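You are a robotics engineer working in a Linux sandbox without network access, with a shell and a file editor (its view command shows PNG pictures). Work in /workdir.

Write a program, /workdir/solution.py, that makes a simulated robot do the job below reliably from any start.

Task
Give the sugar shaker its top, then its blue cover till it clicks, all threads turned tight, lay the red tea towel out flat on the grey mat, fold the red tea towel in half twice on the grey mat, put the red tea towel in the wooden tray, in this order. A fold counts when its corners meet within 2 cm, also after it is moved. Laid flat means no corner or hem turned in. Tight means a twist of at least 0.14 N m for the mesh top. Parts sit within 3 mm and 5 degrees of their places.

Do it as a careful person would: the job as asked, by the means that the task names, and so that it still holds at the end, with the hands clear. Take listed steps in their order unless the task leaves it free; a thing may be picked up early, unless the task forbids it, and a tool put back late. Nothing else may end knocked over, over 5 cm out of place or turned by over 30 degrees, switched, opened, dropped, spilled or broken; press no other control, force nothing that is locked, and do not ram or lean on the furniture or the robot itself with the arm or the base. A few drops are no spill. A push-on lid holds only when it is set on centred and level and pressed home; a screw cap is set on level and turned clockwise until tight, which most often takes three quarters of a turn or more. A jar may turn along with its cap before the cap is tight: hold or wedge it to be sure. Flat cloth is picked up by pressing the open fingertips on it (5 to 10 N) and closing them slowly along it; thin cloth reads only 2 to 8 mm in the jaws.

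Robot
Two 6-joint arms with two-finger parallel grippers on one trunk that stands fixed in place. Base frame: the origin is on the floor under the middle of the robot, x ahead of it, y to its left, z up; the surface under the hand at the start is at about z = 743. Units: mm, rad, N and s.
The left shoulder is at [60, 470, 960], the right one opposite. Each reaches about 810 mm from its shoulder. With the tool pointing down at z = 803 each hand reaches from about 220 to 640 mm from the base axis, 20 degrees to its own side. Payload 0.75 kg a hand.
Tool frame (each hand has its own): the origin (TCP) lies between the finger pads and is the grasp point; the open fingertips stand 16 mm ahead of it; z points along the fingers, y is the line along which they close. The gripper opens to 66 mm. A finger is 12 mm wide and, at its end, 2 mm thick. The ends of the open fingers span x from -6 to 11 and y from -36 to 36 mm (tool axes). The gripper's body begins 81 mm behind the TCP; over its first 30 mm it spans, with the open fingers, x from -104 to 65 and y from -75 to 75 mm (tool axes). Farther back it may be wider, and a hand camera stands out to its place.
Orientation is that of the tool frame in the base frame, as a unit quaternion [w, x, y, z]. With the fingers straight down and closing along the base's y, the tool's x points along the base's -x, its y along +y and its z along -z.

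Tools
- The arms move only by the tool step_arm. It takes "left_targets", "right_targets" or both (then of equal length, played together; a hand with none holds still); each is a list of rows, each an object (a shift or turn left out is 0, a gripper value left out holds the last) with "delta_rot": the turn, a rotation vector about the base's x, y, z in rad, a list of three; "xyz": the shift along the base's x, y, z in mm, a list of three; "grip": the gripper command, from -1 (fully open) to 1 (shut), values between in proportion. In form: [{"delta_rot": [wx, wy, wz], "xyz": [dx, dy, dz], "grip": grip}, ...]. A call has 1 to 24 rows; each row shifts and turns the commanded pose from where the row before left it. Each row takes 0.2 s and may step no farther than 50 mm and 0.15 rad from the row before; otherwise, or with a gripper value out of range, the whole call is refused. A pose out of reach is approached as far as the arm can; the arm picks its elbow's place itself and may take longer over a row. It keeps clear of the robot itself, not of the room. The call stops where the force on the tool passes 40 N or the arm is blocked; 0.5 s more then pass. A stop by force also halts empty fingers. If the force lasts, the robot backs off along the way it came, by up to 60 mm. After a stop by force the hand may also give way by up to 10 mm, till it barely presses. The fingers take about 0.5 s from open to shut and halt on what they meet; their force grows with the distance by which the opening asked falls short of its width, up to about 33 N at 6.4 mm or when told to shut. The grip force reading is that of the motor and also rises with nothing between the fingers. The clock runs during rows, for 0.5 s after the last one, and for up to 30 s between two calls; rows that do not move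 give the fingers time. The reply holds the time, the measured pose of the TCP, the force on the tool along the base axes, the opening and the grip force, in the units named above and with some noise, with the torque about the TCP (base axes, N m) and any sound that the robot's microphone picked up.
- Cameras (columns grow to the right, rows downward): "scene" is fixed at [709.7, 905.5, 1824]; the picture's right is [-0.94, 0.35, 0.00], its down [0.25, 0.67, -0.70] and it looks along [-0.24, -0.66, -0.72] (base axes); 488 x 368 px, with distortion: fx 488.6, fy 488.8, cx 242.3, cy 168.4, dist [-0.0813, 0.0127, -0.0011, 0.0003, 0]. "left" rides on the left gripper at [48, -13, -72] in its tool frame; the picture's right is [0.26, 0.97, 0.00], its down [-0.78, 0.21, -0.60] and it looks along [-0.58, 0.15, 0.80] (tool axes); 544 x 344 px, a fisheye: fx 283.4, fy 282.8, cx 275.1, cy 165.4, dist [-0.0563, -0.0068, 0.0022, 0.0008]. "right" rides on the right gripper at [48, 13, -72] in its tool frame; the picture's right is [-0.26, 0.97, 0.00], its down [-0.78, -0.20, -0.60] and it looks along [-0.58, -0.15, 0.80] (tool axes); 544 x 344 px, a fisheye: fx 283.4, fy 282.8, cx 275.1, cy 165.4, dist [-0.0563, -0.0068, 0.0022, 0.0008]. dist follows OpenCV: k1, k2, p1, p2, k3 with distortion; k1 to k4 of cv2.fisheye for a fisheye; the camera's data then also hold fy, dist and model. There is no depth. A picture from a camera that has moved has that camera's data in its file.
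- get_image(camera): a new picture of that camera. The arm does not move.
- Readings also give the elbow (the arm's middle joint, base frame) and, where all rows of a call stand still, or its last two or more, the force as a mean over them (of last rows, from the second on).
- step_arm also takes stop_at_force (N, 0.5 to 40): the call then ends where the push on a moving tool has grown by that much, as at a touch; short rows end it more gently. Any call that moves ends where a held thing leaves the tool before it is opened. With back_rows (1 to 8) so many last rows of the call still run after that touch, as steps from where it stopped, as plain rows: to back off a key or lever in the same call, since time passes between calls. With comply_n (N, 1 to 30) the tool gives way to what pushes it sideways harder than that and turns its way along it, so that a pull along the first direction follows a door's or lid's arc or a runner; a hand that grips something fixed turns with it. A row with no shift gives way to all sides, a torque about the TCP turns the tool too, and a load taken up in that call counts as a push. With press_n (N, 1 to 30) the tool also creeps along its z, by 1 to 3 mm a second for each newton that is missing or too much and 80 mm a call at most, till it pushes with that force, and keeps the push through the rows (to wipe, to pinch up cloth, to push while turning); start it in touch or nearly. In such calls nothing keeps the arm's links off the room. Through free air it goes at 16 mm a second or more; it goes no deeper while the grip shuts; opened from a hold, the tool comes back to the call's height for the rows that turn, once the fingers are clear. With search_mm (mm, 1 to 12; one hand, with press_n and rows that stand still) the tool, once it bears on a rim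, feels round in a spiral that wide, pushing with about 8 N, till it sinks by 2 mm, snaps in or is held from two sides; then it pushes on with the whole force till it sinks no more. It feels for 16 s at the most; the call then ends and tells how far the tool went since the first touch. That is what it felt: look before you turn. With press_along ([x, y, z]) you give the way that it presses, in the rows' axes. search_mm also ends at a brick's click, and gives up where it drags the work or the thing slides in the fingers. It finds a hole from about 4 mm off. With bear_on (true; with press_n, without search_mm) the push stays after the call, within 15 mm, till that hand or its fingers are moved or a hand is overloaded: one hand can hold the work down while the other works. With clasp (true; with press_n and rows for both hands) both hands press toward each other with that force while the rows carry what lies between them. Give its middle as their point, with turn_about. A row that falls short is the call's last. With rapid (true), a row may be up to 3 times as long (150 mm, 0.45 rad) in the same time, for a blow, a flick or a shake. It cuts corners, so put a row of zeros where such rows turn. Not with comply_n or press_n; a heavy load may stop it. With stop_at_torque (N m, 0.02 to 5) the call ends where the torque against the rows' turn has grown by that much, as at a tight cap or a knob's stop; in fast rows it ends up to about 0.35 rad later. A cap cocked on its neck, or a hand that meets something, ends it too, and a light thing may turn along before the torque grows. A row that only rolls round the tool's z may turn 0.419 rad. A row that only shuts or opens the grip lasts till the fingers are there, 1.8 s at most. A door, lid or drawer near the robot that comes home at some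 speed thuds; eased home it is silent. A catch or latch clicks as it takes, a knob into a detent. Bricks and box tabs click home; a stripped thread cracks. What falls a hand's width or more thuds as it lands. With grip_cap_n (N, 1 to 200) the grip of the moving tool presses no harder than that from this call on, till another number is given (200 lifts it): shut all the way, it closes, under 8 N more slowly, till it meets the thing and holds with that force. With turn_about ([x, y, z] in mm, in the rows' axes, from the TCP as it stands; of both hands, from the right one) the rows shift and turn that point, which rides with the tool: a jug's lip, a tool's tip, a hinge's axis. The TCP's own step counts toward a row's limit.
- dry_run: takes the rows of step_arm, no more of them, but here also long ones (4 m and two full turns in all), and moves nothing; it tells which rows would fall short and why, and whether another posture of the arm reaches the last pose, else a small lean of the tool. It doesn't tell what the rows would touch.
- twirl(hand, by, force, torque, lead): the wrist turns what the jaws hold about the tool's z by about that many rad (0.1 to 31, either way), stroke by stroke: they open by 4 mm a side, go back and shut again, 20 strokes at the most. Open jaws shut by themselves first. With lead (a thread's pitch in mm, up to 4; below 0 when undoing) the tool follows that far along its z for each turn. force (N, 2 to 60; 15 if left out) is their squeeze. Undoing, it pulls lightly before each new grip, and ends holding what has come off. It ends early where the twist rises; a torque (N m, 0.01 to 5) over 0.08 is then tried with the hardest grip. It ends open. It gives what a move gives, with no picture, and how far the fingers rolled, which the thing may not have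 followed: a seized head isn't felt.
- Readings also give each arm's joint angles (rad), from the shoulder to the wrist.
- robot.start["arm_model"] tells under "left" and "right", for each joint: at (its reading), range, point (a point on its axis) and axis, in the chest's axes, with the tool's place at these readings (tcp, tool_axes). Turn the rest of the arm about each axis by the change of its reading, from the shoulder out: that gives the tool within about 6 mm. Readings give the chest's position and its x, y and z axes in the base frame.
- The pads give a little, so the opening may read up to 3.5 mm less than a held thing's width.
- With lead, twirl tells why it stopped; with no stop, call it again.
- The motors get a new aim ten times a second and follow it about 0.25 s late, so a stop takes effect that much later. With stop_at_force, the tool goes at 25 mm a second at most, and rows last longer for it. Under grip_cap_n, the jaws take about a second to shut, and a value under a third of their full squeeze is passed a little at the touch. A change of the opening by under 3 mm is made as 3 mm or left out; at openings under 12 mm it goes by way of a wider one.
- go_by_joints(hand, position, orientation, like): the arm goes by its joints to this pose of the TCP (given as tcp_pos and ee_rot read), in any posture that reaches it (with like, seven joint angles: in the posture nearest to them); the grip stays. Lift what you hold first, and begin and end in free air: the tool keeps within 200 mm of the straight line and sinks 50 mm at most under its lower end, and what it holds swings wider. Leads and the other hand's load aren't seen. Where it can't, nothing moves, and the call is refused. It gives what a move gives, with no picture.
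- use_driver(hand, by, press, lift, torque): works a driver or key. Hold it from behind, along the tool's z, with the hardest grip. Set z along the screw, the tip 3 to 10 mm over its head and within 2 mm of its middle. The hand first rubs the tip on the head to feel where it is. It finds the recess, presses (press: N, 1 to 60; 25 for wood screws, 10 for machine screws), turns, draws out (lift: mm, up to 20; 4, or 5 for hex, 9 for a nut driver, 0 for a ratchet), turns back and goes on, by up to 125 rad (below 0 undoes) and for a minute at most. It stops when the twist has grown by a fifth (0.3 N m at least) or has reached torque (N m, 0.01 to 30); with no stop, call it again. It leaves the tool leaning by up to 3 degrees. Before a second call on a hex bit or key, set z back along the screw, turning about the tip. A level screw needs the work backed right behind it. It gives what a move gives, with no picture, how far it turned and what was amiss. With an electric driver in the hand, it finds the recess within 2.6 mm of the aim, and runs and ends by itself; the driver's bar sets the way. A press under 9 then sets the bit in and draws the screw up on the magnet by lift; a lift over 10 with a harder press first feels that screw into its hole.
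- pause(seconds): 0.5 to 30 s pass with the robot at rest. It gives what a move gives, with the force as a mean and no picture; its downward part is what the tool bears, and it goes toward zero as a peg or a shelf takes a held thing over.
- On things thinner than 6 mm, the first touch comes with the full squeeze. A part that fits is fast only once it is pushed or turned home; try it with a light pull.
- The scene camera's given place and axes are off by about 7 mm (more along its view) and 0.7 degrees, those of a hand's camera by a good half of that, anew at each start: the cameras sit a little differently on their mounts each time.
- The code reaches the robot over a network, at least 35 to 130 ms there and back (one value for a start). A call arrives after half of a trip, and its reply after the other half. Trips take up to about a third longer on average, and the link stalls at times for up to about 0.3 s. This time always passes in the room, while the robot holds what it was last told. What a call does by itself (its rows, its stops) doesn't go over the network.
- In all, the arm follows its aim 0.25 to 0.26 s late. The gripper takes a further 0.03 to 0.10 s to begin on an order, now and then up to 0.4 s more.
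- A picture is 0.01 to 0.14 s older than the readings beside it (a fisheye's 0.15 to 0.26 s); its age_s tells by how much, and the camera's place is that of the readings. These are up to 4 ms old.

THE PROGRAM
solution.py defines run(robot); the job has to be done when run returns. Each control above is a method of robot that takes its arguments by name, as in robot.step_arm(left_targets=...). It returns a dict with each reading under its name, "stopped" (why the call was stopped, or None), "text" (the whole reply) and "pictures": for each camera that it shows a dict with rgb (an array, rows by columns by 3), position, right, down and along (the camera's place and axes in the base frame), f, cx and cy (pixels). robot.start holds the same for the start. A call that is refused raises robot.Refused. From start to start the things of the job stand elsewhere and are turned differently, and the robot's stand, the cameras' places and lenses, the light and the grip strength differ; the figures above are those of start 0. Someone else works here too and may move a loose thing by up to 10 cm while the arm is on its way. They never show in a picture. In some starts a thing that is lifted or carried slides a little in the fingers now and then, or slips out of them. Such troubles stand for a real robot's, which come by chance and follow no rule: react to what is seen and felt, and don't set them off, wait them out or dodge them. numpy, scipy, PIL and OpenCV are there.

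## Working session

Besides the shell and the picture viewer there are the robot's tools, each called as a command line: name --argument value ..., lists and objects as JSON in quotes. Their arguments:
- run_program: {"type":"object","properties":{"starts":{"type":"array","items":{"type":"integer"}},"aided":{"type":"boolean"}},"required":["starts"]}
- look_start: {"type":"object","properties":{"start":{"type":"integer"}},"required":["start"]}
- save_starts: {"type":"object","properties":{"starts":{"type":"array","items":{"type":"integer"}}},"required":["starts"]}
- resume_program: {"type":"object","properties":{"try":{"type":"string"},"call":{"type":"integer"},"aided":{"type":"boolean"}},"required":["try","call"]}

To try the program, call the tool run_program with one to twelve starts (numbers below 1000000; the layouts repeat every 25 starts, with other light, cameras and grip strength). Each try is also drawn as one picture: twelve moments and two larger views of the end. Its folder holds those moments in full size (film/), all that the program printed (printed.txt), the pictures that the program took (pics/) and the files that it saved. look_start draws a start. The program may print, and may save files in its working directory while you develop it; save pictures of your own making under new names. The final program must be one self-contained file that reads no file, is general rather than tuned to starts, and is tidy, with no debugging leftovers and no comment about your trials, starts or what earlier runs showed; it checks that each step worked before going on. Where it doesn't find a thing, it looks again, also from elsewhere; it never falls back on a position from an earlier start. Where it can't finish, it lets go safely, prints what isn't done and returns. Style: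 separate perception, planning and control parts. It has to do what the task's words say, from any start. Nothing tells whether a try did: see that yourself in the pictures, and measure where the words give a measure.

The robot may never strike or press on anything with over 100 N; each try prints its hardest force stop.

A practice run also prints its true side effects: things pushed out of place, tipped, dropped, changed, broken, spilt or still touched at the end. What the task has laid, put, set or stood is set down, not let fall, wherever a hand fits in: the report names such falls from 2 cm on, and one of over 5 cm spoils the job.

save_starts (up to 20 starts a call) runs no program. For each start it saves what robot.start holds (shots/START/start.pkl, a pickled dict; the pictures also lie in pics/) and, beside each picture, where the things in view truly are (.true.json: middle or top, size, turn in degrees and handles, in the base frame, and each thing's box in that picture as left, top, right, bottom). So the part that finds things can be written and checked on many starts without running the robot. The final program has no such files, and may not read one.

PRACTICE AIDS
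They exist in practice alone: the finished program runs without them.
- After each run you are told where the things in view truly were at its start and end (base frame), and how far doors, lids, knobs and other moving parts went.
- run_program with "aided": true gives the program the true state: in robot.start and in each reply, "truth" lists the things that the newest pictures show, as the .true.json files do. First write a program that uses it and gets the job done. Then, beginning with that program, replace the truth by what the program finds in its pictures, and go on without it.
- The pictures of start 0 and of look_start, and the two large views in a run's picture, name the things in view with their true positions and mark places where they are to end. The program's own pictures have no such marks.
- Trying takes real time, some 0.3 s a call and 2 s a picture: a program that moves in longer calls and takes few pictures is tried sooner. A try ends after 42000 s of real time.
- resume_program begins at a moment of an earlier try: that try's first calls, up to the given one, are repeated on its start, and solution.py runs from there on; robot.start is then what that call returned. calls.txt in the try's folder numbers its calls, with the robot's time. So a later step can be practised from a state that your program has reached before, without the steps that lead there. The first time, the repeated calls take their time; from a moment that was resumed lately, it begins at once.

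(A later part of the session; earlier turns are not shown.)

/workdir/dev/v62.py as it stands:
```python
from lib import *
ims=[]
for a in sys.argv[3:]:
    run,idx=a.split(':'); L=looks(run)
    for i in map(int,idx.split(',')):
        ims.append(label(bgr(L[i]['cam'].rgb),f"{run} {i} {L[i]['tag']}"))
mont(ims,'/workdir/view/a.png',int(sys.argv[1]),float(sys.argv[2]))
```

```bash
cd /workdir/dev && python3 v62.py 3 1.0 110_start254:8,9,10,11,12,13,15,16,17,18,21,22; cat /workdir/src/74_fold.py
```

```text
# ======================================================================================
# Planning: folding the towel and putting it away
# ======================================================================================

HALF_SIZE = np.array([202.0, 280.0])
PACKET_SIZE = np.array([136.0, 203.0])
HAND_CLEARANCE = 10.0
STEEPEST_LEAN = 0.68
TWO_LAYERS = 3.5
WIDEST_STACK = 15.5
HIGHEST_LUMP = 4.5

# A fold: the size of the cloth before it, the opening of its pinches, and the base's y and the way along which its crease
# is laid down. The way has places ahead of the flat towel's middle, heights and tilts; the hems come down at a flat angle,
# so that they trail.
Fold = collections.namedtuple("Fold", "size opening near far y way")
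FIRST_FOLD = Fold(TOWEL_SIZE, 46.0, (14, 2), (-12, 4), -55.0, ((-205, 215, -0.2), (-185, 195, -0.2), (-140, 178, -0.1), (-80, 145, 0),
                                            (-20, 92, 0), (30, 38, 0), (50, 18, 0), (68, 8, 0)))
SECOND_FOLD = Fold(HALF_SIZE, 56.0, (27, 0), (-11, 0), -30.0, ((135, 155, 0.45), (122, 132, 0.4), (60, 113, 0.15), (5, 85, 0), (-35, 52, 0),
                                            (-80, 18, 0), (-100, 8, 0)))

# How a crease is hung up: shares of the way to where it is to hang, and of its height there.
HOIST = ((0.0, 0.35), (0.17, 0.85), (0.55, 1.03), (0.85, 1.03), (1.0, 1.0))

# The way of the packet's folded corner in the tray's frame, as legs of places and courses (degrees); the packet trails
# behind it and so turns along the tray.
SLED = (((-65, 150, 70, -98), (-68, -30, 70, -92)),
        ((-52, -97, 70, -80), (0, -113, 62, -62), (37, -93, 48, -46), (56, -68, 25, -38)))
SLED_END = (66, -56, 8, -34)


def tilted(azimuth, tilt, lean=0.0):
    """A tool's axes that close across the azimuth, lean toward it and are tilted to its left."""
    return turn(tilt * level_direction(azimuth)) @ tool_pose(np.zeros(3), azimuth, lean)[:3, :3]


def gripping(arm, tip, azimuth, tilt=0.0, least_lean=0.0):
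    """The tilted pose with the fingertips at a point that leans no more than the reach asks."""
    for lean in np.arange(least_lean, 1.2, 0.05):
        pose = tip_pose(tip, tilted(azimuth, tilt, lean))
        if arm.reaches(pose) and arm.reaches(shifted(pose, 20 * UP)):
            return pose
    raise Failure("the towel lies out of reach")


def hand_gap(one, two):
    """How much room is left between two hands in these poses."""
    centres, radii = HAND_BALLS[:, :3], HAND_BALLS[:, 3]
    return np.min(length(carry(one, centres)[:, None] - carry(two, centres)) - radii[:, None] - radii)


def midline_poses(rig, corners, far_hand, fold):
    """Pinches at the middles of the near and the far edge that lean as little as reach and room ask, or None."""
    near, far = (at_height((corners[end, "left"].tip + corners[end, "right"].tip) / 2, MAT_Z + 2) for end in (-1, 1))
    way, poses = unit(far - near), {}
    axes = np.array([way, SIDE[far_hand] * np.cross(UP, way)])
    for hand, tip in ((far_hand, far + fold.far @ axes), (other(far_hand), near + fold.near @ axes)):
        leaning = (tip_pose(tip, tilted(heading(way), 0.0, lean)) for lean in np.arange(0.0, STEEPEST_LEAN, 0.05))
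        poses[hand] = next((pose for pose in leaning if all(hand_gap(pose, taken) > HAND_CLEARANCE for taken in poses.values())
                            and rig.arms[hand].reaches(pose)), None)
        if poses[hand] is None:
            return None
    return poses


def draw_within_reach(rig, corners, far_hand, size):
    """Slides the towel nearer and turns its far edge toward the hand that is to take it; gives its corners."""
    place = fit_rectangle(corners, size)[0]
    goal = frame([towel_place(rig)[0, 3] - 28, SIDE[far_hand] * FOLDING_Y, MAT_Z], turn(0.3 * SIDE[far_hand] * UP))
    spots = {hand: [-0.15 * size[0], 0.4 * SIDE[hand] * size[1], 3.0] for hand in HANDS}
    points = {hand: carry(place, spot) for hand, spot in spots.items()}
    touch_down(rig, {hand: arm.leaned(points[hand], upright(arm, points[hand])) for hand, arm in rig.arms.items()},
               0.0, STRETCH_FORCE)
    slide_fingers(rig, {hand: carry(goal, spots[hand]) - points[hand] for hand in HANDS}, 0.0, 0.0, STRETCH_FORCE)
    return survey_corners(rig, goal, size).corners()


def fold_in_half(rig, corners, far_hand, fold):
    """Hangs the towel up by its midline, turns it square to the robot and lays it down doubled; gives the crease's frame."""
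    poses = (midline_poses(rig, corners, far_hand, fold)
             or midline_poses(rig, draw_within_reach(rig, corners, far_hand, fold.size), far_hand, fold))
    if poses is None:
        raise Failure("the towel lies out of reach")
    rig.move({hand: shifted(pose, 130 * UP + SIDE[hand] * 90 * LEFT) for hand, pose in poses.items()})
    if not pinch_evenly(rig, poses, fold.opening):
        raise Failure("the fingers closed without the towel")
    place, (left, right) = towel_place(rig), (carry(poses[hand], TIP) for hand in HANDS)
    midline = frame((left + right) / 2, turn((heading(left - right) - np.pi / 2) * UP))
    holds = {hand: inverse(midline) @ pose for hand, pose in poses.items()}
    righted = {**holds, far_hand: tip_pose(carry(holds[far_hand], TIP), tilted(SIDE[far_hand] * np.pi / 2, 0.0))}

    def crease(x, height, tilt):
        return frame([place[0, 3] + x, fold.y, MAT_Z + height], place[:3, :3] @ turn(-tilt * LEFT))

    def station(line, share=1.0):
        held = {hand: line @ blend(holds[hand], righted[hand], share) for hand in HANDS}
        return {hand: rig.arms[hand].leaned(carry(pose, TIP), pose) for hand, pose in held.items()}

    def hoisted(share, rise):
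        line = blend(midline, crease(*fold.way[0]), share)
        return station(frame(at_height(line[:3, 3], MAT_Z + rise * fold.way[0][1]), line[:3, :3]), share)

    carry_cloth(rig, through(*[hoisted(*shares) for shares in HOIST]), HANDS, speed=120.0, rest=4)
    carry_cloth(rig, through(*[station(crease(*point)) for point in fold.way[1:-1]]), HANDS, speed=100.0)
    laid = crease(*fold.way[-1])
    rig.settle(station(laid), speed=80.0, tolerance=3.0)
    rig.hold_still(HANDS, [grip_for(16.0)])
    onward = np.sign(fold.way[-1][0] - fold.way[0][0]) * place[:3, 0]
    rig.move(through(station(shifted(laid, 70 * UP + 25 * onward)),
                     {hand: tool_pose([380.0, SIDE[hand] * 260.0, 900.0], -SIDE[hand] * 0.6) for hand in HANDS}), speed=120.0)
    return laid


def stack_gap(cloth, corner, z, phase):
    tips = stacked_tips(cloth, corner, z, phase)
    return length(tips[:, None] - tips).max()


def inspect_half(rig, crease, phases):
    """Checks the once folded towel, whose crease is its far edge; gives its corners."""
    cloth = survey_corners(rig, crease @ frame([-85.0, 0.0, 0.0]), HALF_SIZE)
    corners = cloth.corners()
    gaps = [stack_gap(cloth, corners[-1, hand], MAT_Z + 4, phases[hand]) for hand in HANDS]
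    if fit_rectangle(corners, HALF_SIZE)[1] > 25:
        raise Failure("the first fold did not come out square")
    return corners


def inspect_packet(rig, place, phase, highest_lump=HIGHEST_LUMP):
    """The twice folded towel's corners, from the folded one to the stack of the free ones at the frame's far left."""
    whole = survey(rig, place, {"right": (0, 60)}, {"right": (0, -60)})
    corners = sorted(whole.corners().values(), key=lambda corner: corner.tip @ place[:2, :2] @ PACKET_SIZE)
    tips, stack = np.array([corner.tip for corner in corners]), corners[-1]
    if np.any(np.abs(np.sort(length(tips[:3] - stack.tip)) - [*PACKET_SIZE, length(PACKET_SIZE)]) > [30, 30, 55]):
        raise Failure("the folded towel does not lie square")
    z = place[2, 3] + 7
    cloth = ClothMap(look_down(rig, {nearest_hand(rig, stack.tip): stack.tip + 28 * stack.inward}, 170.0, 0.0, 0.1), z)
    free = stacked_tips(cloth, cloth.corner(stack.tip, stack.inward), z + 2, phase)
    if length(free[:, None] - free).max() > WIDEST_STACK:
        raise Failure("the folded towel's corners do not meet")
    if lump_height(whole.cameras + cloth.cameras, tips, place[2, 3]) > highest_lump:
        raise Failure("the folded towel bulges as over a corner that is turned in")
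    retire(rig, ["left"])
    return tips


def find_tray(rig, hint=None):
    """The tray's frame, from close by."""
    hand = "right"
    tray = spot_tray([rig.look("scene")], 5.0) if hint is None else hint
    targets = [] if tray is None else [tray[:3, 3]]
    for target in targets + [np.array([x, -450.0, TABLE_Z]) for x in (420.0, 600.0)]:
        for _ in range(3):
            tray = spot_tray(look_twice(rig, hand, target, 330.0), 3.0)
            if tray is None:
                break
            if length((tray[:3, 3] - target)[:2]) < 45:
                return tray
            target = tray[:3, 3]
    raise Failure("the wooden tray was not found")


def shovel_corner(rig, arm, tip, inward):
    """Pushes one finger under a folded corner and clamps all its layers on that finger."""
    hand, shares = arm.hand, np.linspace(0, 1, 11)
    openings, poses = 44.0 - 40.0 * shares, []
    for share, opening in zip(shares, openings):
        pose = gripping(arm, at_height(tip, MAT_Z + 1) + (37 * share - 5) * inward, heading(inward) - np.pi / 2, 0.2 + 0.3 * share ** 2)
        poses.append(shifted(pose, opening / 2 * pose[:3, 1]))
    rig.move({hand: shifted(poses[0], 50 * UP)}, grip=grip_for(openings[0]))
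    rig.settle({hand: shifted(poses[0], 14 * UP)}, tolerance=2.0, speed=120.0)
    rig.move({hand: poses[0]}, speed=60.0)
    rig.hold_still([hand], [None] * 3, press_n=6.0, press_along=DOWN)
    rows = [{"xyz": (after - before)[:3, 3].tolist(), "delta_rot": turn_vector(after[:3, :3] @ before[:3, :3].T).tolist(),
             "grip": grip_for(opening)} for before, after, opening in zip(poses, poses[1:], openings[1:])]
    press_through(rig, {hand: rows + [{"xyz": [0.0, 0.0, 0.0], "grip": SHUT}] * 2}, 6.0)
    rig.hold_still([hand], [None, None])


def put_in_tray(rig, tips):
    """Takes the packet by its folded corner and draws it over the tray's rim; gives the tray's frame."""
    arm, tray = rig.arms["right"], find_tray(rig)
    shovel_corner(rig, arm, tips[0], level_direction(heading(tips[-1] - tips[0])))
    if not holds_cloth(arm):
        raise Failure("the fingers did not get the corner of the folded towel")

    def station(x, y, height, course):
        return {arm.hand: arm.leaned(carry(tray, [x, y, height]), tilted(heading(tray[:3, 0]) + np.radians(course + 90), 0.5))}

    carry_cloth(rig, {arm.hand: shifted(arm.pose, 40 * UP - 20 * LEFT)}, [arm.hand], speed=110.0)
    for leg in SLED:
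        carry_cloth(rig, through(*[station(*point) for point in leg]), [arm.hand], speed=110.0)
    rig.settle(station(*SLED_END), tolerance=3.0, speed=50.0)
    outward = tray[:3, :3] @ level_direction(np.radians(SLED_END[3]))
    rig.move({arm.hand: shifted(arm.pose, 8 * UP + 4 * outward)}, speed=15.0, grip=grip_for(36.0), rest=1)
    rig.move({arm.hand: [arm.leaned(arm.tip + shift, arm.pose) for shift in (8 * UP + 12 * outward, 80 * UP + 25 * outward)]},
             speed=80.0)
    return tray


def check_tray(rig, tray, phase):
    """Looks whether the packet lies square and within the tray's rim."""
    tray = find_tray(rig, tray)
    tips = inspect_packet(rig, tray @ frame(np.zeros(3), turn(np.pi / 2 * UP)), phase, 2 * HIGHEST_LUMP)
    tips = (tips - tray[:2, 3]) @ tray[:2, :2]
    if np.any(np.abs(tips) > TRAY_SIZE / 2 + 18) or length(tips.mean(0)) > 58:
        raise Failure("the folded towel does not lie within the tray")


def fold_and_store(rig):
    cloth = spread_towel(rig)
    corners, far_hand = cloth.corners(), nearest_hand(rig, cloth.centre)
    phases = {hand: plaid_phase(cloth, corners[SIDE[hand] * SIDE[far_hand], far_hand], MAT_Z + 2)[0] for hand in HANDS}
    corners = inspect_half(rig, fold_in_half(rig, corners, far_hand, FIRST_FOLD), phases)
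    crease = fold_in_half(rig, corners, "right", SECOND_FOLD)
    retire(rig, ["left"])
    tips = inspect_packet(rig, crease @ frame([55.0, 0.0, 0.0]), phases["left"])
    check_tray(rig, put_in_tray(rig, tips), phases["left"])
```

View /workdir/view/a.png

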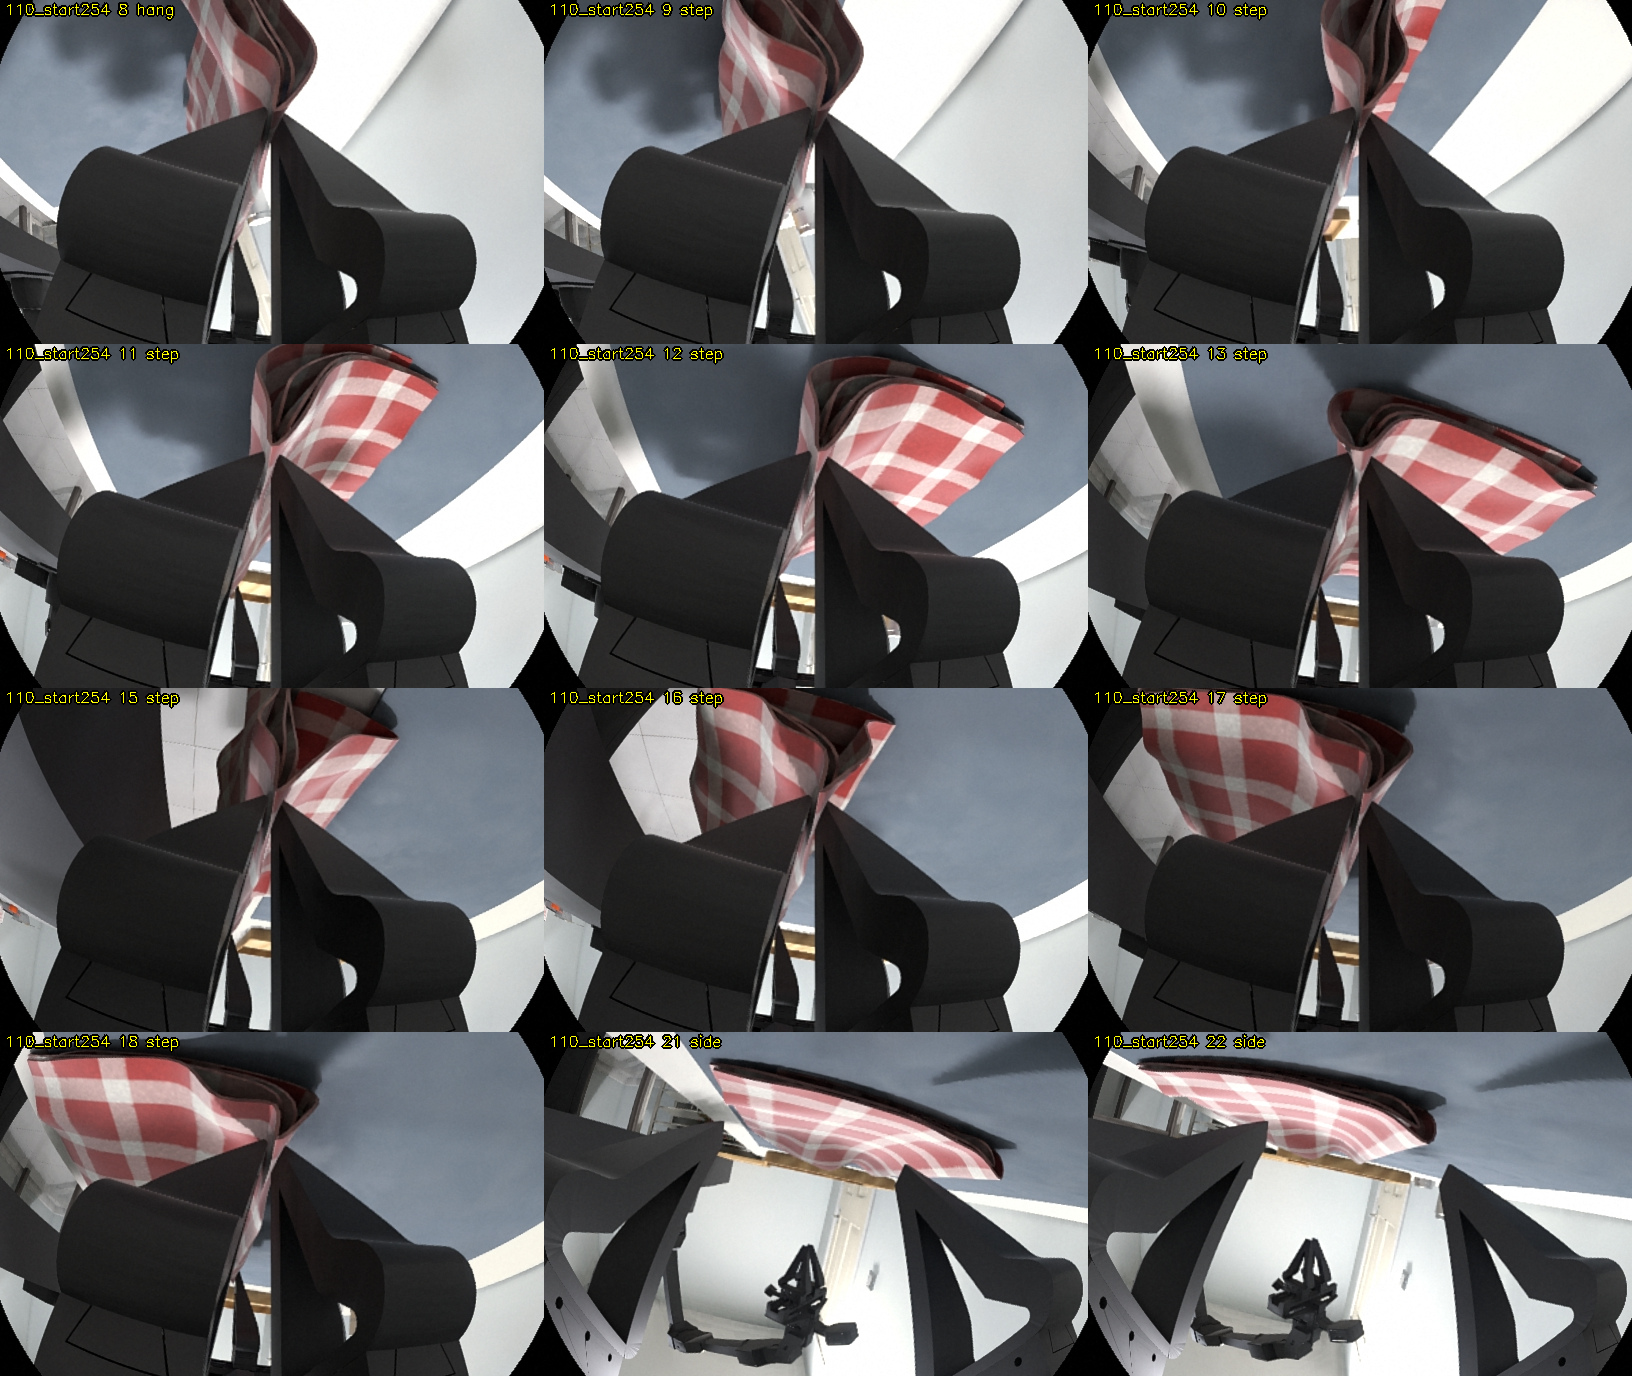

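```bash
cd /workdir && cat runs/110_start254/printed.txt | cut -c1-260 | tail -70; cat dev/n17.py; cat dev/multi.py
```

```text
LIMIT = 1e9
def lay(rig, st):
    for s in st: carry_cloth(rig, s, HANDS, speed=100.0, rest=2); rel4(rig, 'step', 'left')
WAYS[2] = {'a': ((135, 150, 0.45), (122, 122, 0.45), (50, 103, 0.2), (0, 80, 0), (-35, 50, 0), (-80, 18, 0), (-100, 8, 0)),
           'b': ((-205, 150, 0), (-195, 65, 0), (-140, 45, 0), (-95, 32, 0), (-50, 20, 0), (-15, 8, 0))}
KEEP = 'cb'; SECOND_FOLD = SECOND_FOLD._replace(way=WAYS[2]['a'], near=(float(V[0]), 0))
def experiment(robot):
    rig = resumed(robot, '100_start%d' % variant()); STATE['order'] = [0, 3, 2, 1]
    fold_in_half(rig, survey_corners(rig, frame([405, -55, MAT_Z]), HALF_SIZE).corners(), 'right', SECOND_FOLD)
    c = corners().mean(0)
    for x in (40, 110):
        rig.move({'left': viewing_pose(rig, 'left', np.array([c[0] + x - 30, c[1] + 130, 830.0]), [c[0] + x, c[1] - 40, 760], -1.4)}, rest=2, grip=OPEN) if 0 else rig.move({'left': facing('left', [c[0] + x, c[1] + 5, 775], 1.0)}, rest=2, grip=OPEN); snap(rig, 'side', 'left')
WAYS = {1: {'c': ((-205, 215, -0.2), (-190, 150, -0.2), (-120, 125, -0.1), (-50, 90, 0), (30, 35, 0), (50, 18, 0), (68, 8, 0)),
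            'b': ((-205, 215, 0), (-195, 110, 0), (-150, 60, 0), (-60, 40, 0), (40, 18, 0), (68, 8, 0)),
            'a': FIRST_FOLD.way},
        2: {'b': ((-205, 150, 0), (-195, 65, 0), (-140, 45, 0), (-50, 20, 0), (-15, 8, 0)),
            'a': ((135, 150, 0.45), (122, 122, 0.45), (50, 103, 0.2), (0, 80, 0), (-35, 50, 0), (-80, 18, 0), (-100, 8, 0)),
            'c': ((-205, 150, -0.2), (-190, 90, -0.2), (-130, 70, -0.3), (-60, 30, -0.4), (-15, 8, -0.4))}}
import inspect
_text = open('/workdir/src/74_fold.py').read()
_text = _text[_text.index('def fold_in_half'):_text.index('def stack_gap')]
_a = _text.index('    carry_cloth(rig, through(*[station(crease'); _b = _text.index('    rig.hold_still(HANDS, [grip_for(16')
_text = _text[:_a] + '''    ways = WAYS[1 if fold.size is TOWEL_SIZE else 2]
    for k, (name, way) in enumerate(list(ways.items()) + [x for x in ways.items() if x[0] == KEEP[fold.size is HALF_SIZE] != list(ways)[-1]]):
        if k: carry_cloth(rig, through(station(crease((way[0][0] + fold.way[-1][0]) / 2, way[0][1], 0)), station(crease(*way[0]))), HANDS, speed=140.0, rest=4)
        fold = fold._replace(way=way)
        if not k: rel4(rig, 'hang', 'scene', 'left')
''' + ''.join('    ' + l + '\n' for l in _text[_a:_b].splitlines()) + "        rel4(rig, 'WAY%d%s' % (1 + (fold.size is HALF_SIZE), name))\n" + _text[_b:]
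_text = _text.replace("carry_cloth(rig, through(*[station(crease(*point)) for point in fold.way[1:-1]]), HANDS, speed=100.0)", "lay(rig, [station(crease(*point)) for point in fold.way[1:-1]])")
def lay(rig, st): carry_cloth(rig, through(*st), HANDS, speed=100.0)
exec(_text.replace('def fold_in_half', 'def _fold'))
KEEP = 'cc'
FIRST_FOLD = FIRST_FOLD._replace(way=list(WAYS[1].values())[0]); SECOND_FOLD = SECOND_FOLD._replace(way=list(WAYS[2].values())[0])
def inspect_packet(rig, place, phase):
    survey(rig, place @ frame([-110., 0, 0]), {"right": (0, 60)}, {"right": (0, -60)}); raise KeyboardInterrupt('end')
```

```bash
cd /workdir && cat src/68_cloth.py; cat dev/hooks.py dev/hooks2.py dev/harness.py dev/x9.py
```

```text
# ======================================================================================
# Planning: handling cloth
# ======================================================================================

PINCH_FORCE = 7.0
GATHER_FORCE = 8.0
PITCH_PER_NEWTON = 0.0013
PITCH_LEVER = 250.0
FIRM_GRIP = 14.0
THINNEST_GRIP, THICKEST_GRIP = 0.05, 25.0
DOWN = [0.0, 0.0, -1.0]
STILL = {"xyz": [0.0, 0.0, 0.0]}


def holds_cloth(arm):
    return THINNEST_GRIP < arm.opening < THICKEST_GRIP


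def through(*stations):
    return {hand: [station[hand] for station in stations] for hand in stations[0]}


def pinch_pose(arm, point, closing):
    """Both fingertips on the table round a point, closing along a heading; None if out of reach."""
    azimuth = min(closing + np.pi / 2, closing - np.pi / 2, key=lambda angle: abs(wrap(angle - arm.bearing(point))))
    for lean in np.arange(0.0, 0.85, 0.05):
        pose = tip_pose(at_height(point, MAT_Z + 2), tool_pose(np.zeros(3), azimuth, lean))
        if arm.reaches(pose) and arm.reaches(shifted(pose, 50 * UP)):
            return pose
    return None


def pinch_inside(cloth, arm, opening):
    """The pinch nearest to the middle of the towel that has both fingertips well on the cloth."""
    closing = arm.bearing(cloth.centre) + np.pi / 2
    offsets = np.mgrid[-90:91:3.0, -90:91:3.0].reshape(2, -1).T
    pads = np.array(list(itertools.product((-opening / 2, 0, opening / 2), (-4, 4))))
    depth = cloth.depth(cloth.centre + offsets[:, None] + pads @ turn(closing * UP)[:2, :2].T).min(1)
    return pinch_pose(arm, cloth.centre + offsets[np.argmin(length(offsets) + 5 * np.clip(12 - depth, 0, None))], closing)


def press_through(rig, rows, force):
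    """Plays rows while pressing down, and goes on where cloth that shifts between the closing fingers ends a call."""
    options = {} if force is None else {"press_n": force, "press_along": DOWN}
    while all(rows.values()):
        stop = re.search(r"row (\d+).*left the tool", rig.send(rows, **options)["stopped"] or "")
        if stop is None:
            break
        rows = {hand: part[max(int(stop[1]), 1):] for hand, part in rows.items()}


def slide_fingers(rig, shifts, start, end, force, count=10):
    """Changes the opening slowly while the fingertips press down and each hand makes its shift."""
    openings = np.linspace(start, end, count + 1)[1:]
    press_through(rig, {hand: [{"xyz": (shift / count + 0.001 * UP).tolist(), "grip": grip_for(opening)} for opening in openings]
                        + [{"xyz": [0.0, 0.0, 0.0]}] * 2 for hand, shift in shifts.items()}, force)


def aiming_row(arm, pose, pitch):
    """The row that takes a pressing tool to a pose, less the pitch by which its arm gives way outward."""
    outward = level_direction(arm.bearing(arm.tip))
    return {"xyz": at_height(pose[:3, 3] - arm.position - PITCH_LEVER * pitch * outward, 0.001).tolist(),
            "delta_rot": (turn_vector(pose[:3, :3] @ arm.pose[:3, :3].T) - pitch * np.cross(outward, UP)).tolist()}


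def touch_down(rig, poses, opening, force):
    """Sets the fingertips on the cloth and presses."""
    rig.move({hand: shifted(pose, 50 * UP) for hand, pose in poses.items()}, grip=grip_for(opening))
    rig.settle({hand: shifted(pose, 15 * UP) for hand, pose in poses.items()}, tolerance=2.5, speed=120.0)
    rig.move(poses, speed=60.0)
    press_through(rig, {hand: [aiming_row(rig.arms[hand], pose, force * PITCH_PER_NEWTON), STILL, STILL]
                        for hand, pose in poses.items()}, force)


def tighten(rig, hands, opening):
    """Makes closed fingers grip firmly; lets go again unless all hands hold cloth."""
    for arm in [rig.arms[hand] for hand in hands] * 2:
        if arm.squeeze < FIRM_GRIP:
            rig.hold_still([arm.hand], [grip_for(arm.opening + 4), SHUT, None])
    held = all(holds_cloth(rig.arms[hand]) for hand in hands)
    if not held:
        let_go(rig, hands, opening)
    return held


def pinch(rig, poses, opening, shifts=None):
    """Presses the open fingertips on the cloth and closes them slowly along it; tells whether all hands hold it."""
    if any(pose is None for pose in poses.values()):
        return False
    touch_down(rig, poses, opening, PINCH_FORCE)
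    slide_fingers(rig, shifts or dict.fromkeys(poses, np.zeros(3)), opening, 0.0, PINCH_FORCE)
    return tighten(rig, list(poses), opening)


def pinch_evenly(rig, poses, opening):
    """A pinch with the arms at rest, so that both fingers bear alike and gather all layers from both sides."""
    touch_down(rig, poses, opening, GATHER_FORCE)
    rows = [{"xyz": (0.001 * UP).tolist(), "grip": grip_for(width)} for width in np.linspace(opening, 0.0, 13)[1:]]
    press_through(rig, dict.fromkeys(poses, rows + [STILL] * 2), None)
    return tighten(rig, list(poses), opening)


def carry_cloth(rig, goals, holding, speed=170.0, **options):
    """A move that fails if one of the holding hands loses the towel."""
    stopped = rig.move(goals, speed=speed, **options)["stopped"]
    if not all(holds_cloth(rig.arms[hand]) for hand in holding):
        raise Failure("the towel slipped out of the fingers")
    if stopped:
        rig.move({hand: goal[-1] if isinstance(goal, list) else goal for hand, goal in goals.items()}, speed=speed)


def lifted(rig, hands, height):
    return {hand: rig.arms[hand].leaned(rig.arms[hand].tip + height * UP, rig.arms[hand].pose) for hand in hands}


def let_go(rig, hands, opening):
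    rig.hold_still(hands, [grip_for(opening)])
    rig.move(lifted(rig, hands, 80.0), speed=120.0)
def corners():
    return to_cal(np.array(thing('red tea towel')['own_corners'], float))
def cs(): return corners().astype(int).tolist()
def hook(name, after=None):
    f = globals()[name]
    def g(*a, **k):
        try:
            r = f(*a, **k)
        except Failure as e:
            note('>> <', name, 'FAILED', e); raise
        note('>> <', name, after(r, *a) if after else '')
        return r
    globals()[name] = g
def grips(rig, look=True):
    if look and STATE['truth']: snap(rig, 'truth', 'scene')
    out = []
    for h, a in rig.arms.items():
        if a.opening < 30:
            d = length(corners() - a.tip) if STATE['truth'] else np.zeros(1)
            out.append(f"{h[0]}:w{a.opening} tip{a.tip.astype(int)} c{d.argmin()}@{d.min():.0f}")
    return ' '.join(out)
def run_number():
    import re
    return int(re.search(r'/(\d+)_[^/]*$', os.getcwd()).group(1))
def tell(rig, tag, *cams):
    snap(rig, tag, *(cams or ('scene',)))
    t = thing('red tea towel')
    note('>>', tag, cs(), 'top', t['top_z'], 'open', t['lies_open'], grips(rig, False))
def named_corners():
    c = corners(); m = c.mean(0)
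    return {(f, h): int(np.argmax((c - m)[:, 0] * (1 if f == 'far' else -1) + (c - m)[:, 1] * SIDE[h])) for f in ('far', 'near') for h in HANDS}
V = open('/workdir/dev/variant').read().split()
def spread4():
    c = corners(); return max(length(a - b) for a in c for b in c).round(1)
def pairs():
    c = corners(); return (c[0] - c[1]).round().tolist(), (c[3] - c[2]).round().tolist()
def sides():
    c = corners(); return length(c - np.roll(c, -1, 0)).round().astype(int).tolist()
def finger_pose(point, axes, opening):
    s = -np.sign(axes[2, 1]) or 1.0
    return frame(np.asarray(point, float) - axes[:3, :3] @ (TIP + [0, s * opening / 2, 0]), axes[:3, :3])
hook("pinch", lambda r, rig, poses, *a: f"{r} aim {[carry(p, TIP).astype(int) for p in poses.values() if p is not None]} lean {[round(float(np.arccos(-p[2,2])),2) for p in poses.values() if p is not None]} {grips(rig)}")
hook('catch_lowest_corner', lambda r, rig, *a: f"span {r:.0f} {grips(rig)}")
hook('stretch_diagonal'); hook('draw_over_edges')
hook('lay_by_hem', lambda r, rig, end: end)
def ctext(c): return [(k.tip.round().astype(int).tolist(), round(float(k.bluntness))) for k in c.values()]
def truth_line():
    if not STATE['truth']: return ''
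    t = thing('red tea towel'); return f"TRUE {cs()} {sides()} top {t['top_z']} open {t['lies_open']} spread {spread4()}"
_corners = ClothMap.corners
def _logged_corners(self):
    c = _corners(self)
    place, miss = fit_rectangle(c, TOWEL_SIZE)
    extra = f"miss {miss:.0f} dent {self.dent(place, TOWEL_SIZE):.0f}" if self.share > 0.7 else ''
    note('>> SURVEY', extra, [round(float(k.bluntness)) for k in c.values()], [x.round().tolist() for x in side_lengths(c)], truth_line()); return c
ClothMap.corners = _logged_corners
hook('flaps', lambda r, cam, *a: f"{ {h: round(float(v), 2) for h, v in r[1].items()} }")
hook('smooth_towel', lambda r, *a: 'FLAT' if r else 'gave up')
hook('shovel_corner', lambda r, rig, *a: (STATE['truth'] and snap(rig, 'shovel', 'right'), f"w{rig.arms['right'].opening} " + truth_line())[1])
hook('find_tray', lambda r, rig, *a: f"{r[:2, 3]} {np.degrees(heading(r[:3, 0])):.0f}" + (f" true {to_cal(np.array(thing('wooden tray')['centre'], float))[:2]} {thing('wooden tray')['yaw'] + 90:.0f}" if STATE['truth'] else ''))
hook('check_tray', lambda *a: 'DONE')
hook('put_towel_down')
_note = Rig.note
def _limited(self, reply):
    if STATE['t'] > LIMIT: raise KeyboardInterrupt('time')
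    return _note(self, reply)
Rig.note = _limited
hook('stacked_tips', lambda r, *a: f"GAP {length(r[:, None] - r).max():.0f} true {spread4() if STATE['truth'] else ''}")

def rel4(rig, tag, *cams):
    if not STATE['truth']: return
    snap(rig, tag, *(cams or ('scene',))); c = corners()[STATE['order']]
    note('>> REL', tag, c[0].round().astype(int).tolist(), (c[1:] - c[0]).round().astype(int).tolist(), 's', spread4(), [(a.opening, round(a.squeeze)) for a in rig.arms.values()])
_fold = fold_in_half
def fold_in_half(rig, c, far_hand, fold):
    if fold is FIRST_FOLD and STATE['truth']:
        n = named_corners(); a, b = ('near', 'far')[::int(-SIDE[far_hand])]
        STATE['order'] = [n[k] for k in ((a, far_hand), (a, other(far_hand)), (b, other(far_hand)), (b, far_hand))]
    if fold is FIRST_FOLD: STATE['folds'] = STATE.get('folds', 0) + 1; vary()
    rel4(rig, 'before'); r = _fold(rig, c, far_hand, fold); rel4(rig, 'FOLD%d' % (1 if fold is FIRST_FOLD else 2)); return r
def vary(): pass
_even = pinch_evenly
def pinch_evenly(rig, poses, opening):
    STATE['poses'] = poses
    try: r = _even(rig, poses, opening)
    finally: STATE['poses'] = None
    note('>> EVEN', r, *[f"{h} {carry(p, TIP).round()} lean {np.arccos(min(1, -p[2, 2])):.2f}" for h, p in poses.items()]); rel4(rig, 'pinched', *HANDS); return r
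_press = press_through
def press_through(rig, rows, force):
    _press(rig, rows, force); poses = STATE.get('poses')
    if poses: note('>> LP', *['%s w%.1f tilt %.3f drift %s' % (h, a.opening, a.pose[2, 1], (a.tip - carry(poses[h], TIP)).round()) for h, a in rig.arms.items()])
hook('draw_within_reach'); hook('lump_height', lambda r, *a: round(r, 1))
hook('inspect_half'); hook('inspect_packet'); hook('put_in_tray', lambda r, rig, *a: rel4(rig, 'TRAY', 'right'))

# ---------------------------------------------------------------- development harness
import pickle, time, traceback, os, sys
np.set_printoptions(precision=1, suppress=True, linewidth=200)
LOOKS = []
LOGF = open('log.txt', 'w')
STATE = {'truth': None, 'calls': 0, 't': 0.0}
def print(*a): note('>> PRINT', *a)
def note(*a):
    LOGF.write(' '.join(map(str, (f"[{STATE['calls']} {STATE['t']:.0f}s]", *a))) + '\n'); LOGF.flush()
def thing(name):
    return [t for t in STATE['truth'] if t['name'] == name][0]
def brief():
    out = []
    for t in STATE['truth'] or []:
        if t['name'] == 'red tea towel':
            out.append(f"towel own {np.array(t['own_corners']).astype(int).tolist()} top {t['top_z']} open {t['lies_open']}")
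        elif t['name'] in ('shaker can', 'mesh top', 'blue cover'):
            out.append(f"{t['name'].split()[1]} {np.array(t['centre']).astype(int).tolist()} y{t['yaw']:.0f} t{t['tilt']}")
    return ' | '.join(out)
class Spy:
    def __init__(self, robot):
        self._r = robot; self.start = robot.start; self.Refused = robot.Refused
        STATE['truth'] = robot.start.get('truth')
    def __getattr__(self, name):
        f = getattr(self._r, name)
        def call(**kw):
            t0 = time.time()
            r = f(**kw)
            STATE['calls'] += 1; STATE['t'] = r.get('time_s', STATE['t'])
            if r.get('truth'):
                old = {t['name']: t for t in STATE['truth'] or []}; old.update({t['name']: t for t in r['truth']}); STATE['truth'] = list(old.values())
            if name != 'get_image':
                extra = [l for l in r['text'].split('\n') if not l.startswith(('time_s', 'left_', 'right_', 'chest', 'left joints', 'right joints'))]
                opts = {k: v for k, v in kw.items() if not k.endswith('targets')}
                hands = [h for h in HANDS if h + '_targets' in kw or kw.get('hand') == h or name == 'pause']
                note('   .', name, opts or '', [len(kw[k]) for k in kw if k.endswith('targets')], f'{time.time()-t0:.1f}s', *[f"{h[0]} p{r[h+'_tcp_pos']} F{r[h+'_wrist_force']} M{r[h+'_moment']} w{r[h+'_grip_width']} g{r[h+'_grasp_force']}" for h in hands if h+'_tcp_pos' in r], *extra, r['stopped'] and 'STOP:' + r['stopped'] or '')
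            return r
        return call
def caller():
    f = sys._getframe(2)
    while f.f_code.co_name.startswith('<') or f.f_code.co_name in ('look_down', 'look_twice', 'g'): f = f.f_back
    return f.f_code.co_name
_look = Rig.look
def _logged_look(self, name, **kw):
    c = _look(self, name, **kw)
    d = copy.copy(c).__dict__.copy(); d['rgb'] = cv2.imencode('.jpg', c.rgb.astype(np.uint8)[..., ::-1], [1, 96, cv2.IMWRITE_JPEG_SAMPLING_FACTOR, cv2.IMWRITE_JPEG_SAMPLING_FACTOR_444])[1]; d['clear'] = cv2.imencode('.png', (c.clear > 0.5).astype(np.uint8))[1]
    LOOKS.append(dict(name=name, cam=d, truth=STATE['truth'], call=STATE['calls'], tag=STATE.get('tag') or caller(), mat=self.calibration.mat.copy(),
                      poses={h: a.pose for h, a in self.arms.items()}, opening={h: a.opening for h, a in self.arms.items()}))
    note('look', len(LOOKS) - 1, name, LOOKS[-1]['tag'], brief())
    return c
Rig.look = _logged_look
def snap(rig, tag, *names):
    STATE['tag'] = tag
    out = [rig.look(n) for n in names]
    STATE['tag'] = ''
    return out
def save_cal(rig):
    c = rig.calibration
    pickle.dump(dict(start={k: v for k, v in rig.robot.start.items() if k != 'pictures'} | {'pictures': {k: dict(v) for k, v in rig.robot.start['pictures'].items()}},
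                     offsets=c.offsets, mounts=c.mounts, mat=c.mat), open('cal.pkl', 'wb'))
    note('cal', c.mat, c.offsets['left'] * 1000, c.offsets['right'] * 1000, c.mounts['left'][:3], c.mounts['right'][:3])
def resumed(robot, folder):
    d = pickle.load(open(f'/workdir/runs/{folder}/cal.pkl', 'rb'))
    robot.start = d['start']; rig = Rig(robot); c = rig.calibration
    c.offsets, c.mounts, c.mat = d['offsets'], d['mounts'], d['mat']
    r = rig.pause()
    for a in rig.arms.values():
        a.force = np.array(r[a.hand + '_wrist_force'])
        _, axes, points = a.chain.links(a.joints)
        a.lead = np.clip(-np.array([0.008, 0.0125, 0.009, 0, 0.02, 0]) * np.r_[np.cross(axes[:3], points[4] - points[:3]) @ a.force / 1000, axes[3:] @ a.moment], -0.025, 0.025)
    save_cal(rig)
    return rig
def run(robot):
    try:
        experiment(Spy(robot))
    except BaseException as e:
        note(traceback.format_exc()); sys.stdout.write('EXC ' + repr(e)[:200] + '\n')
    finally:
        pickle.dump(LOOKS, open('looks.pkl', 'wb'))
def variant():
    import re
    return int(re.search(r'start(\d+)', os.getcwd()).group(1))
RIG = []
def to_cal(points):
    m = thing('grey mat'); true = frame(m['top'], turn(np.radians(m['yaw'] + 90) * UP))
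    return carry(mat_frame(RIG[-1].calibration.mat) @ inverse(true), points)
_init = Rig.__init__
def _kept(self, robot): _init(self, robot); RIG.append(self)
Rig.__init__ = _kept
LIMIT = 800
def experiment(robot):
    rig = Rig(robot); calibrate(rig); save_cal(rig)
    persist(rig, lambda count: fold_and_store(rig), 12, put_towel_down)
    retire(rig, HANDS)
```

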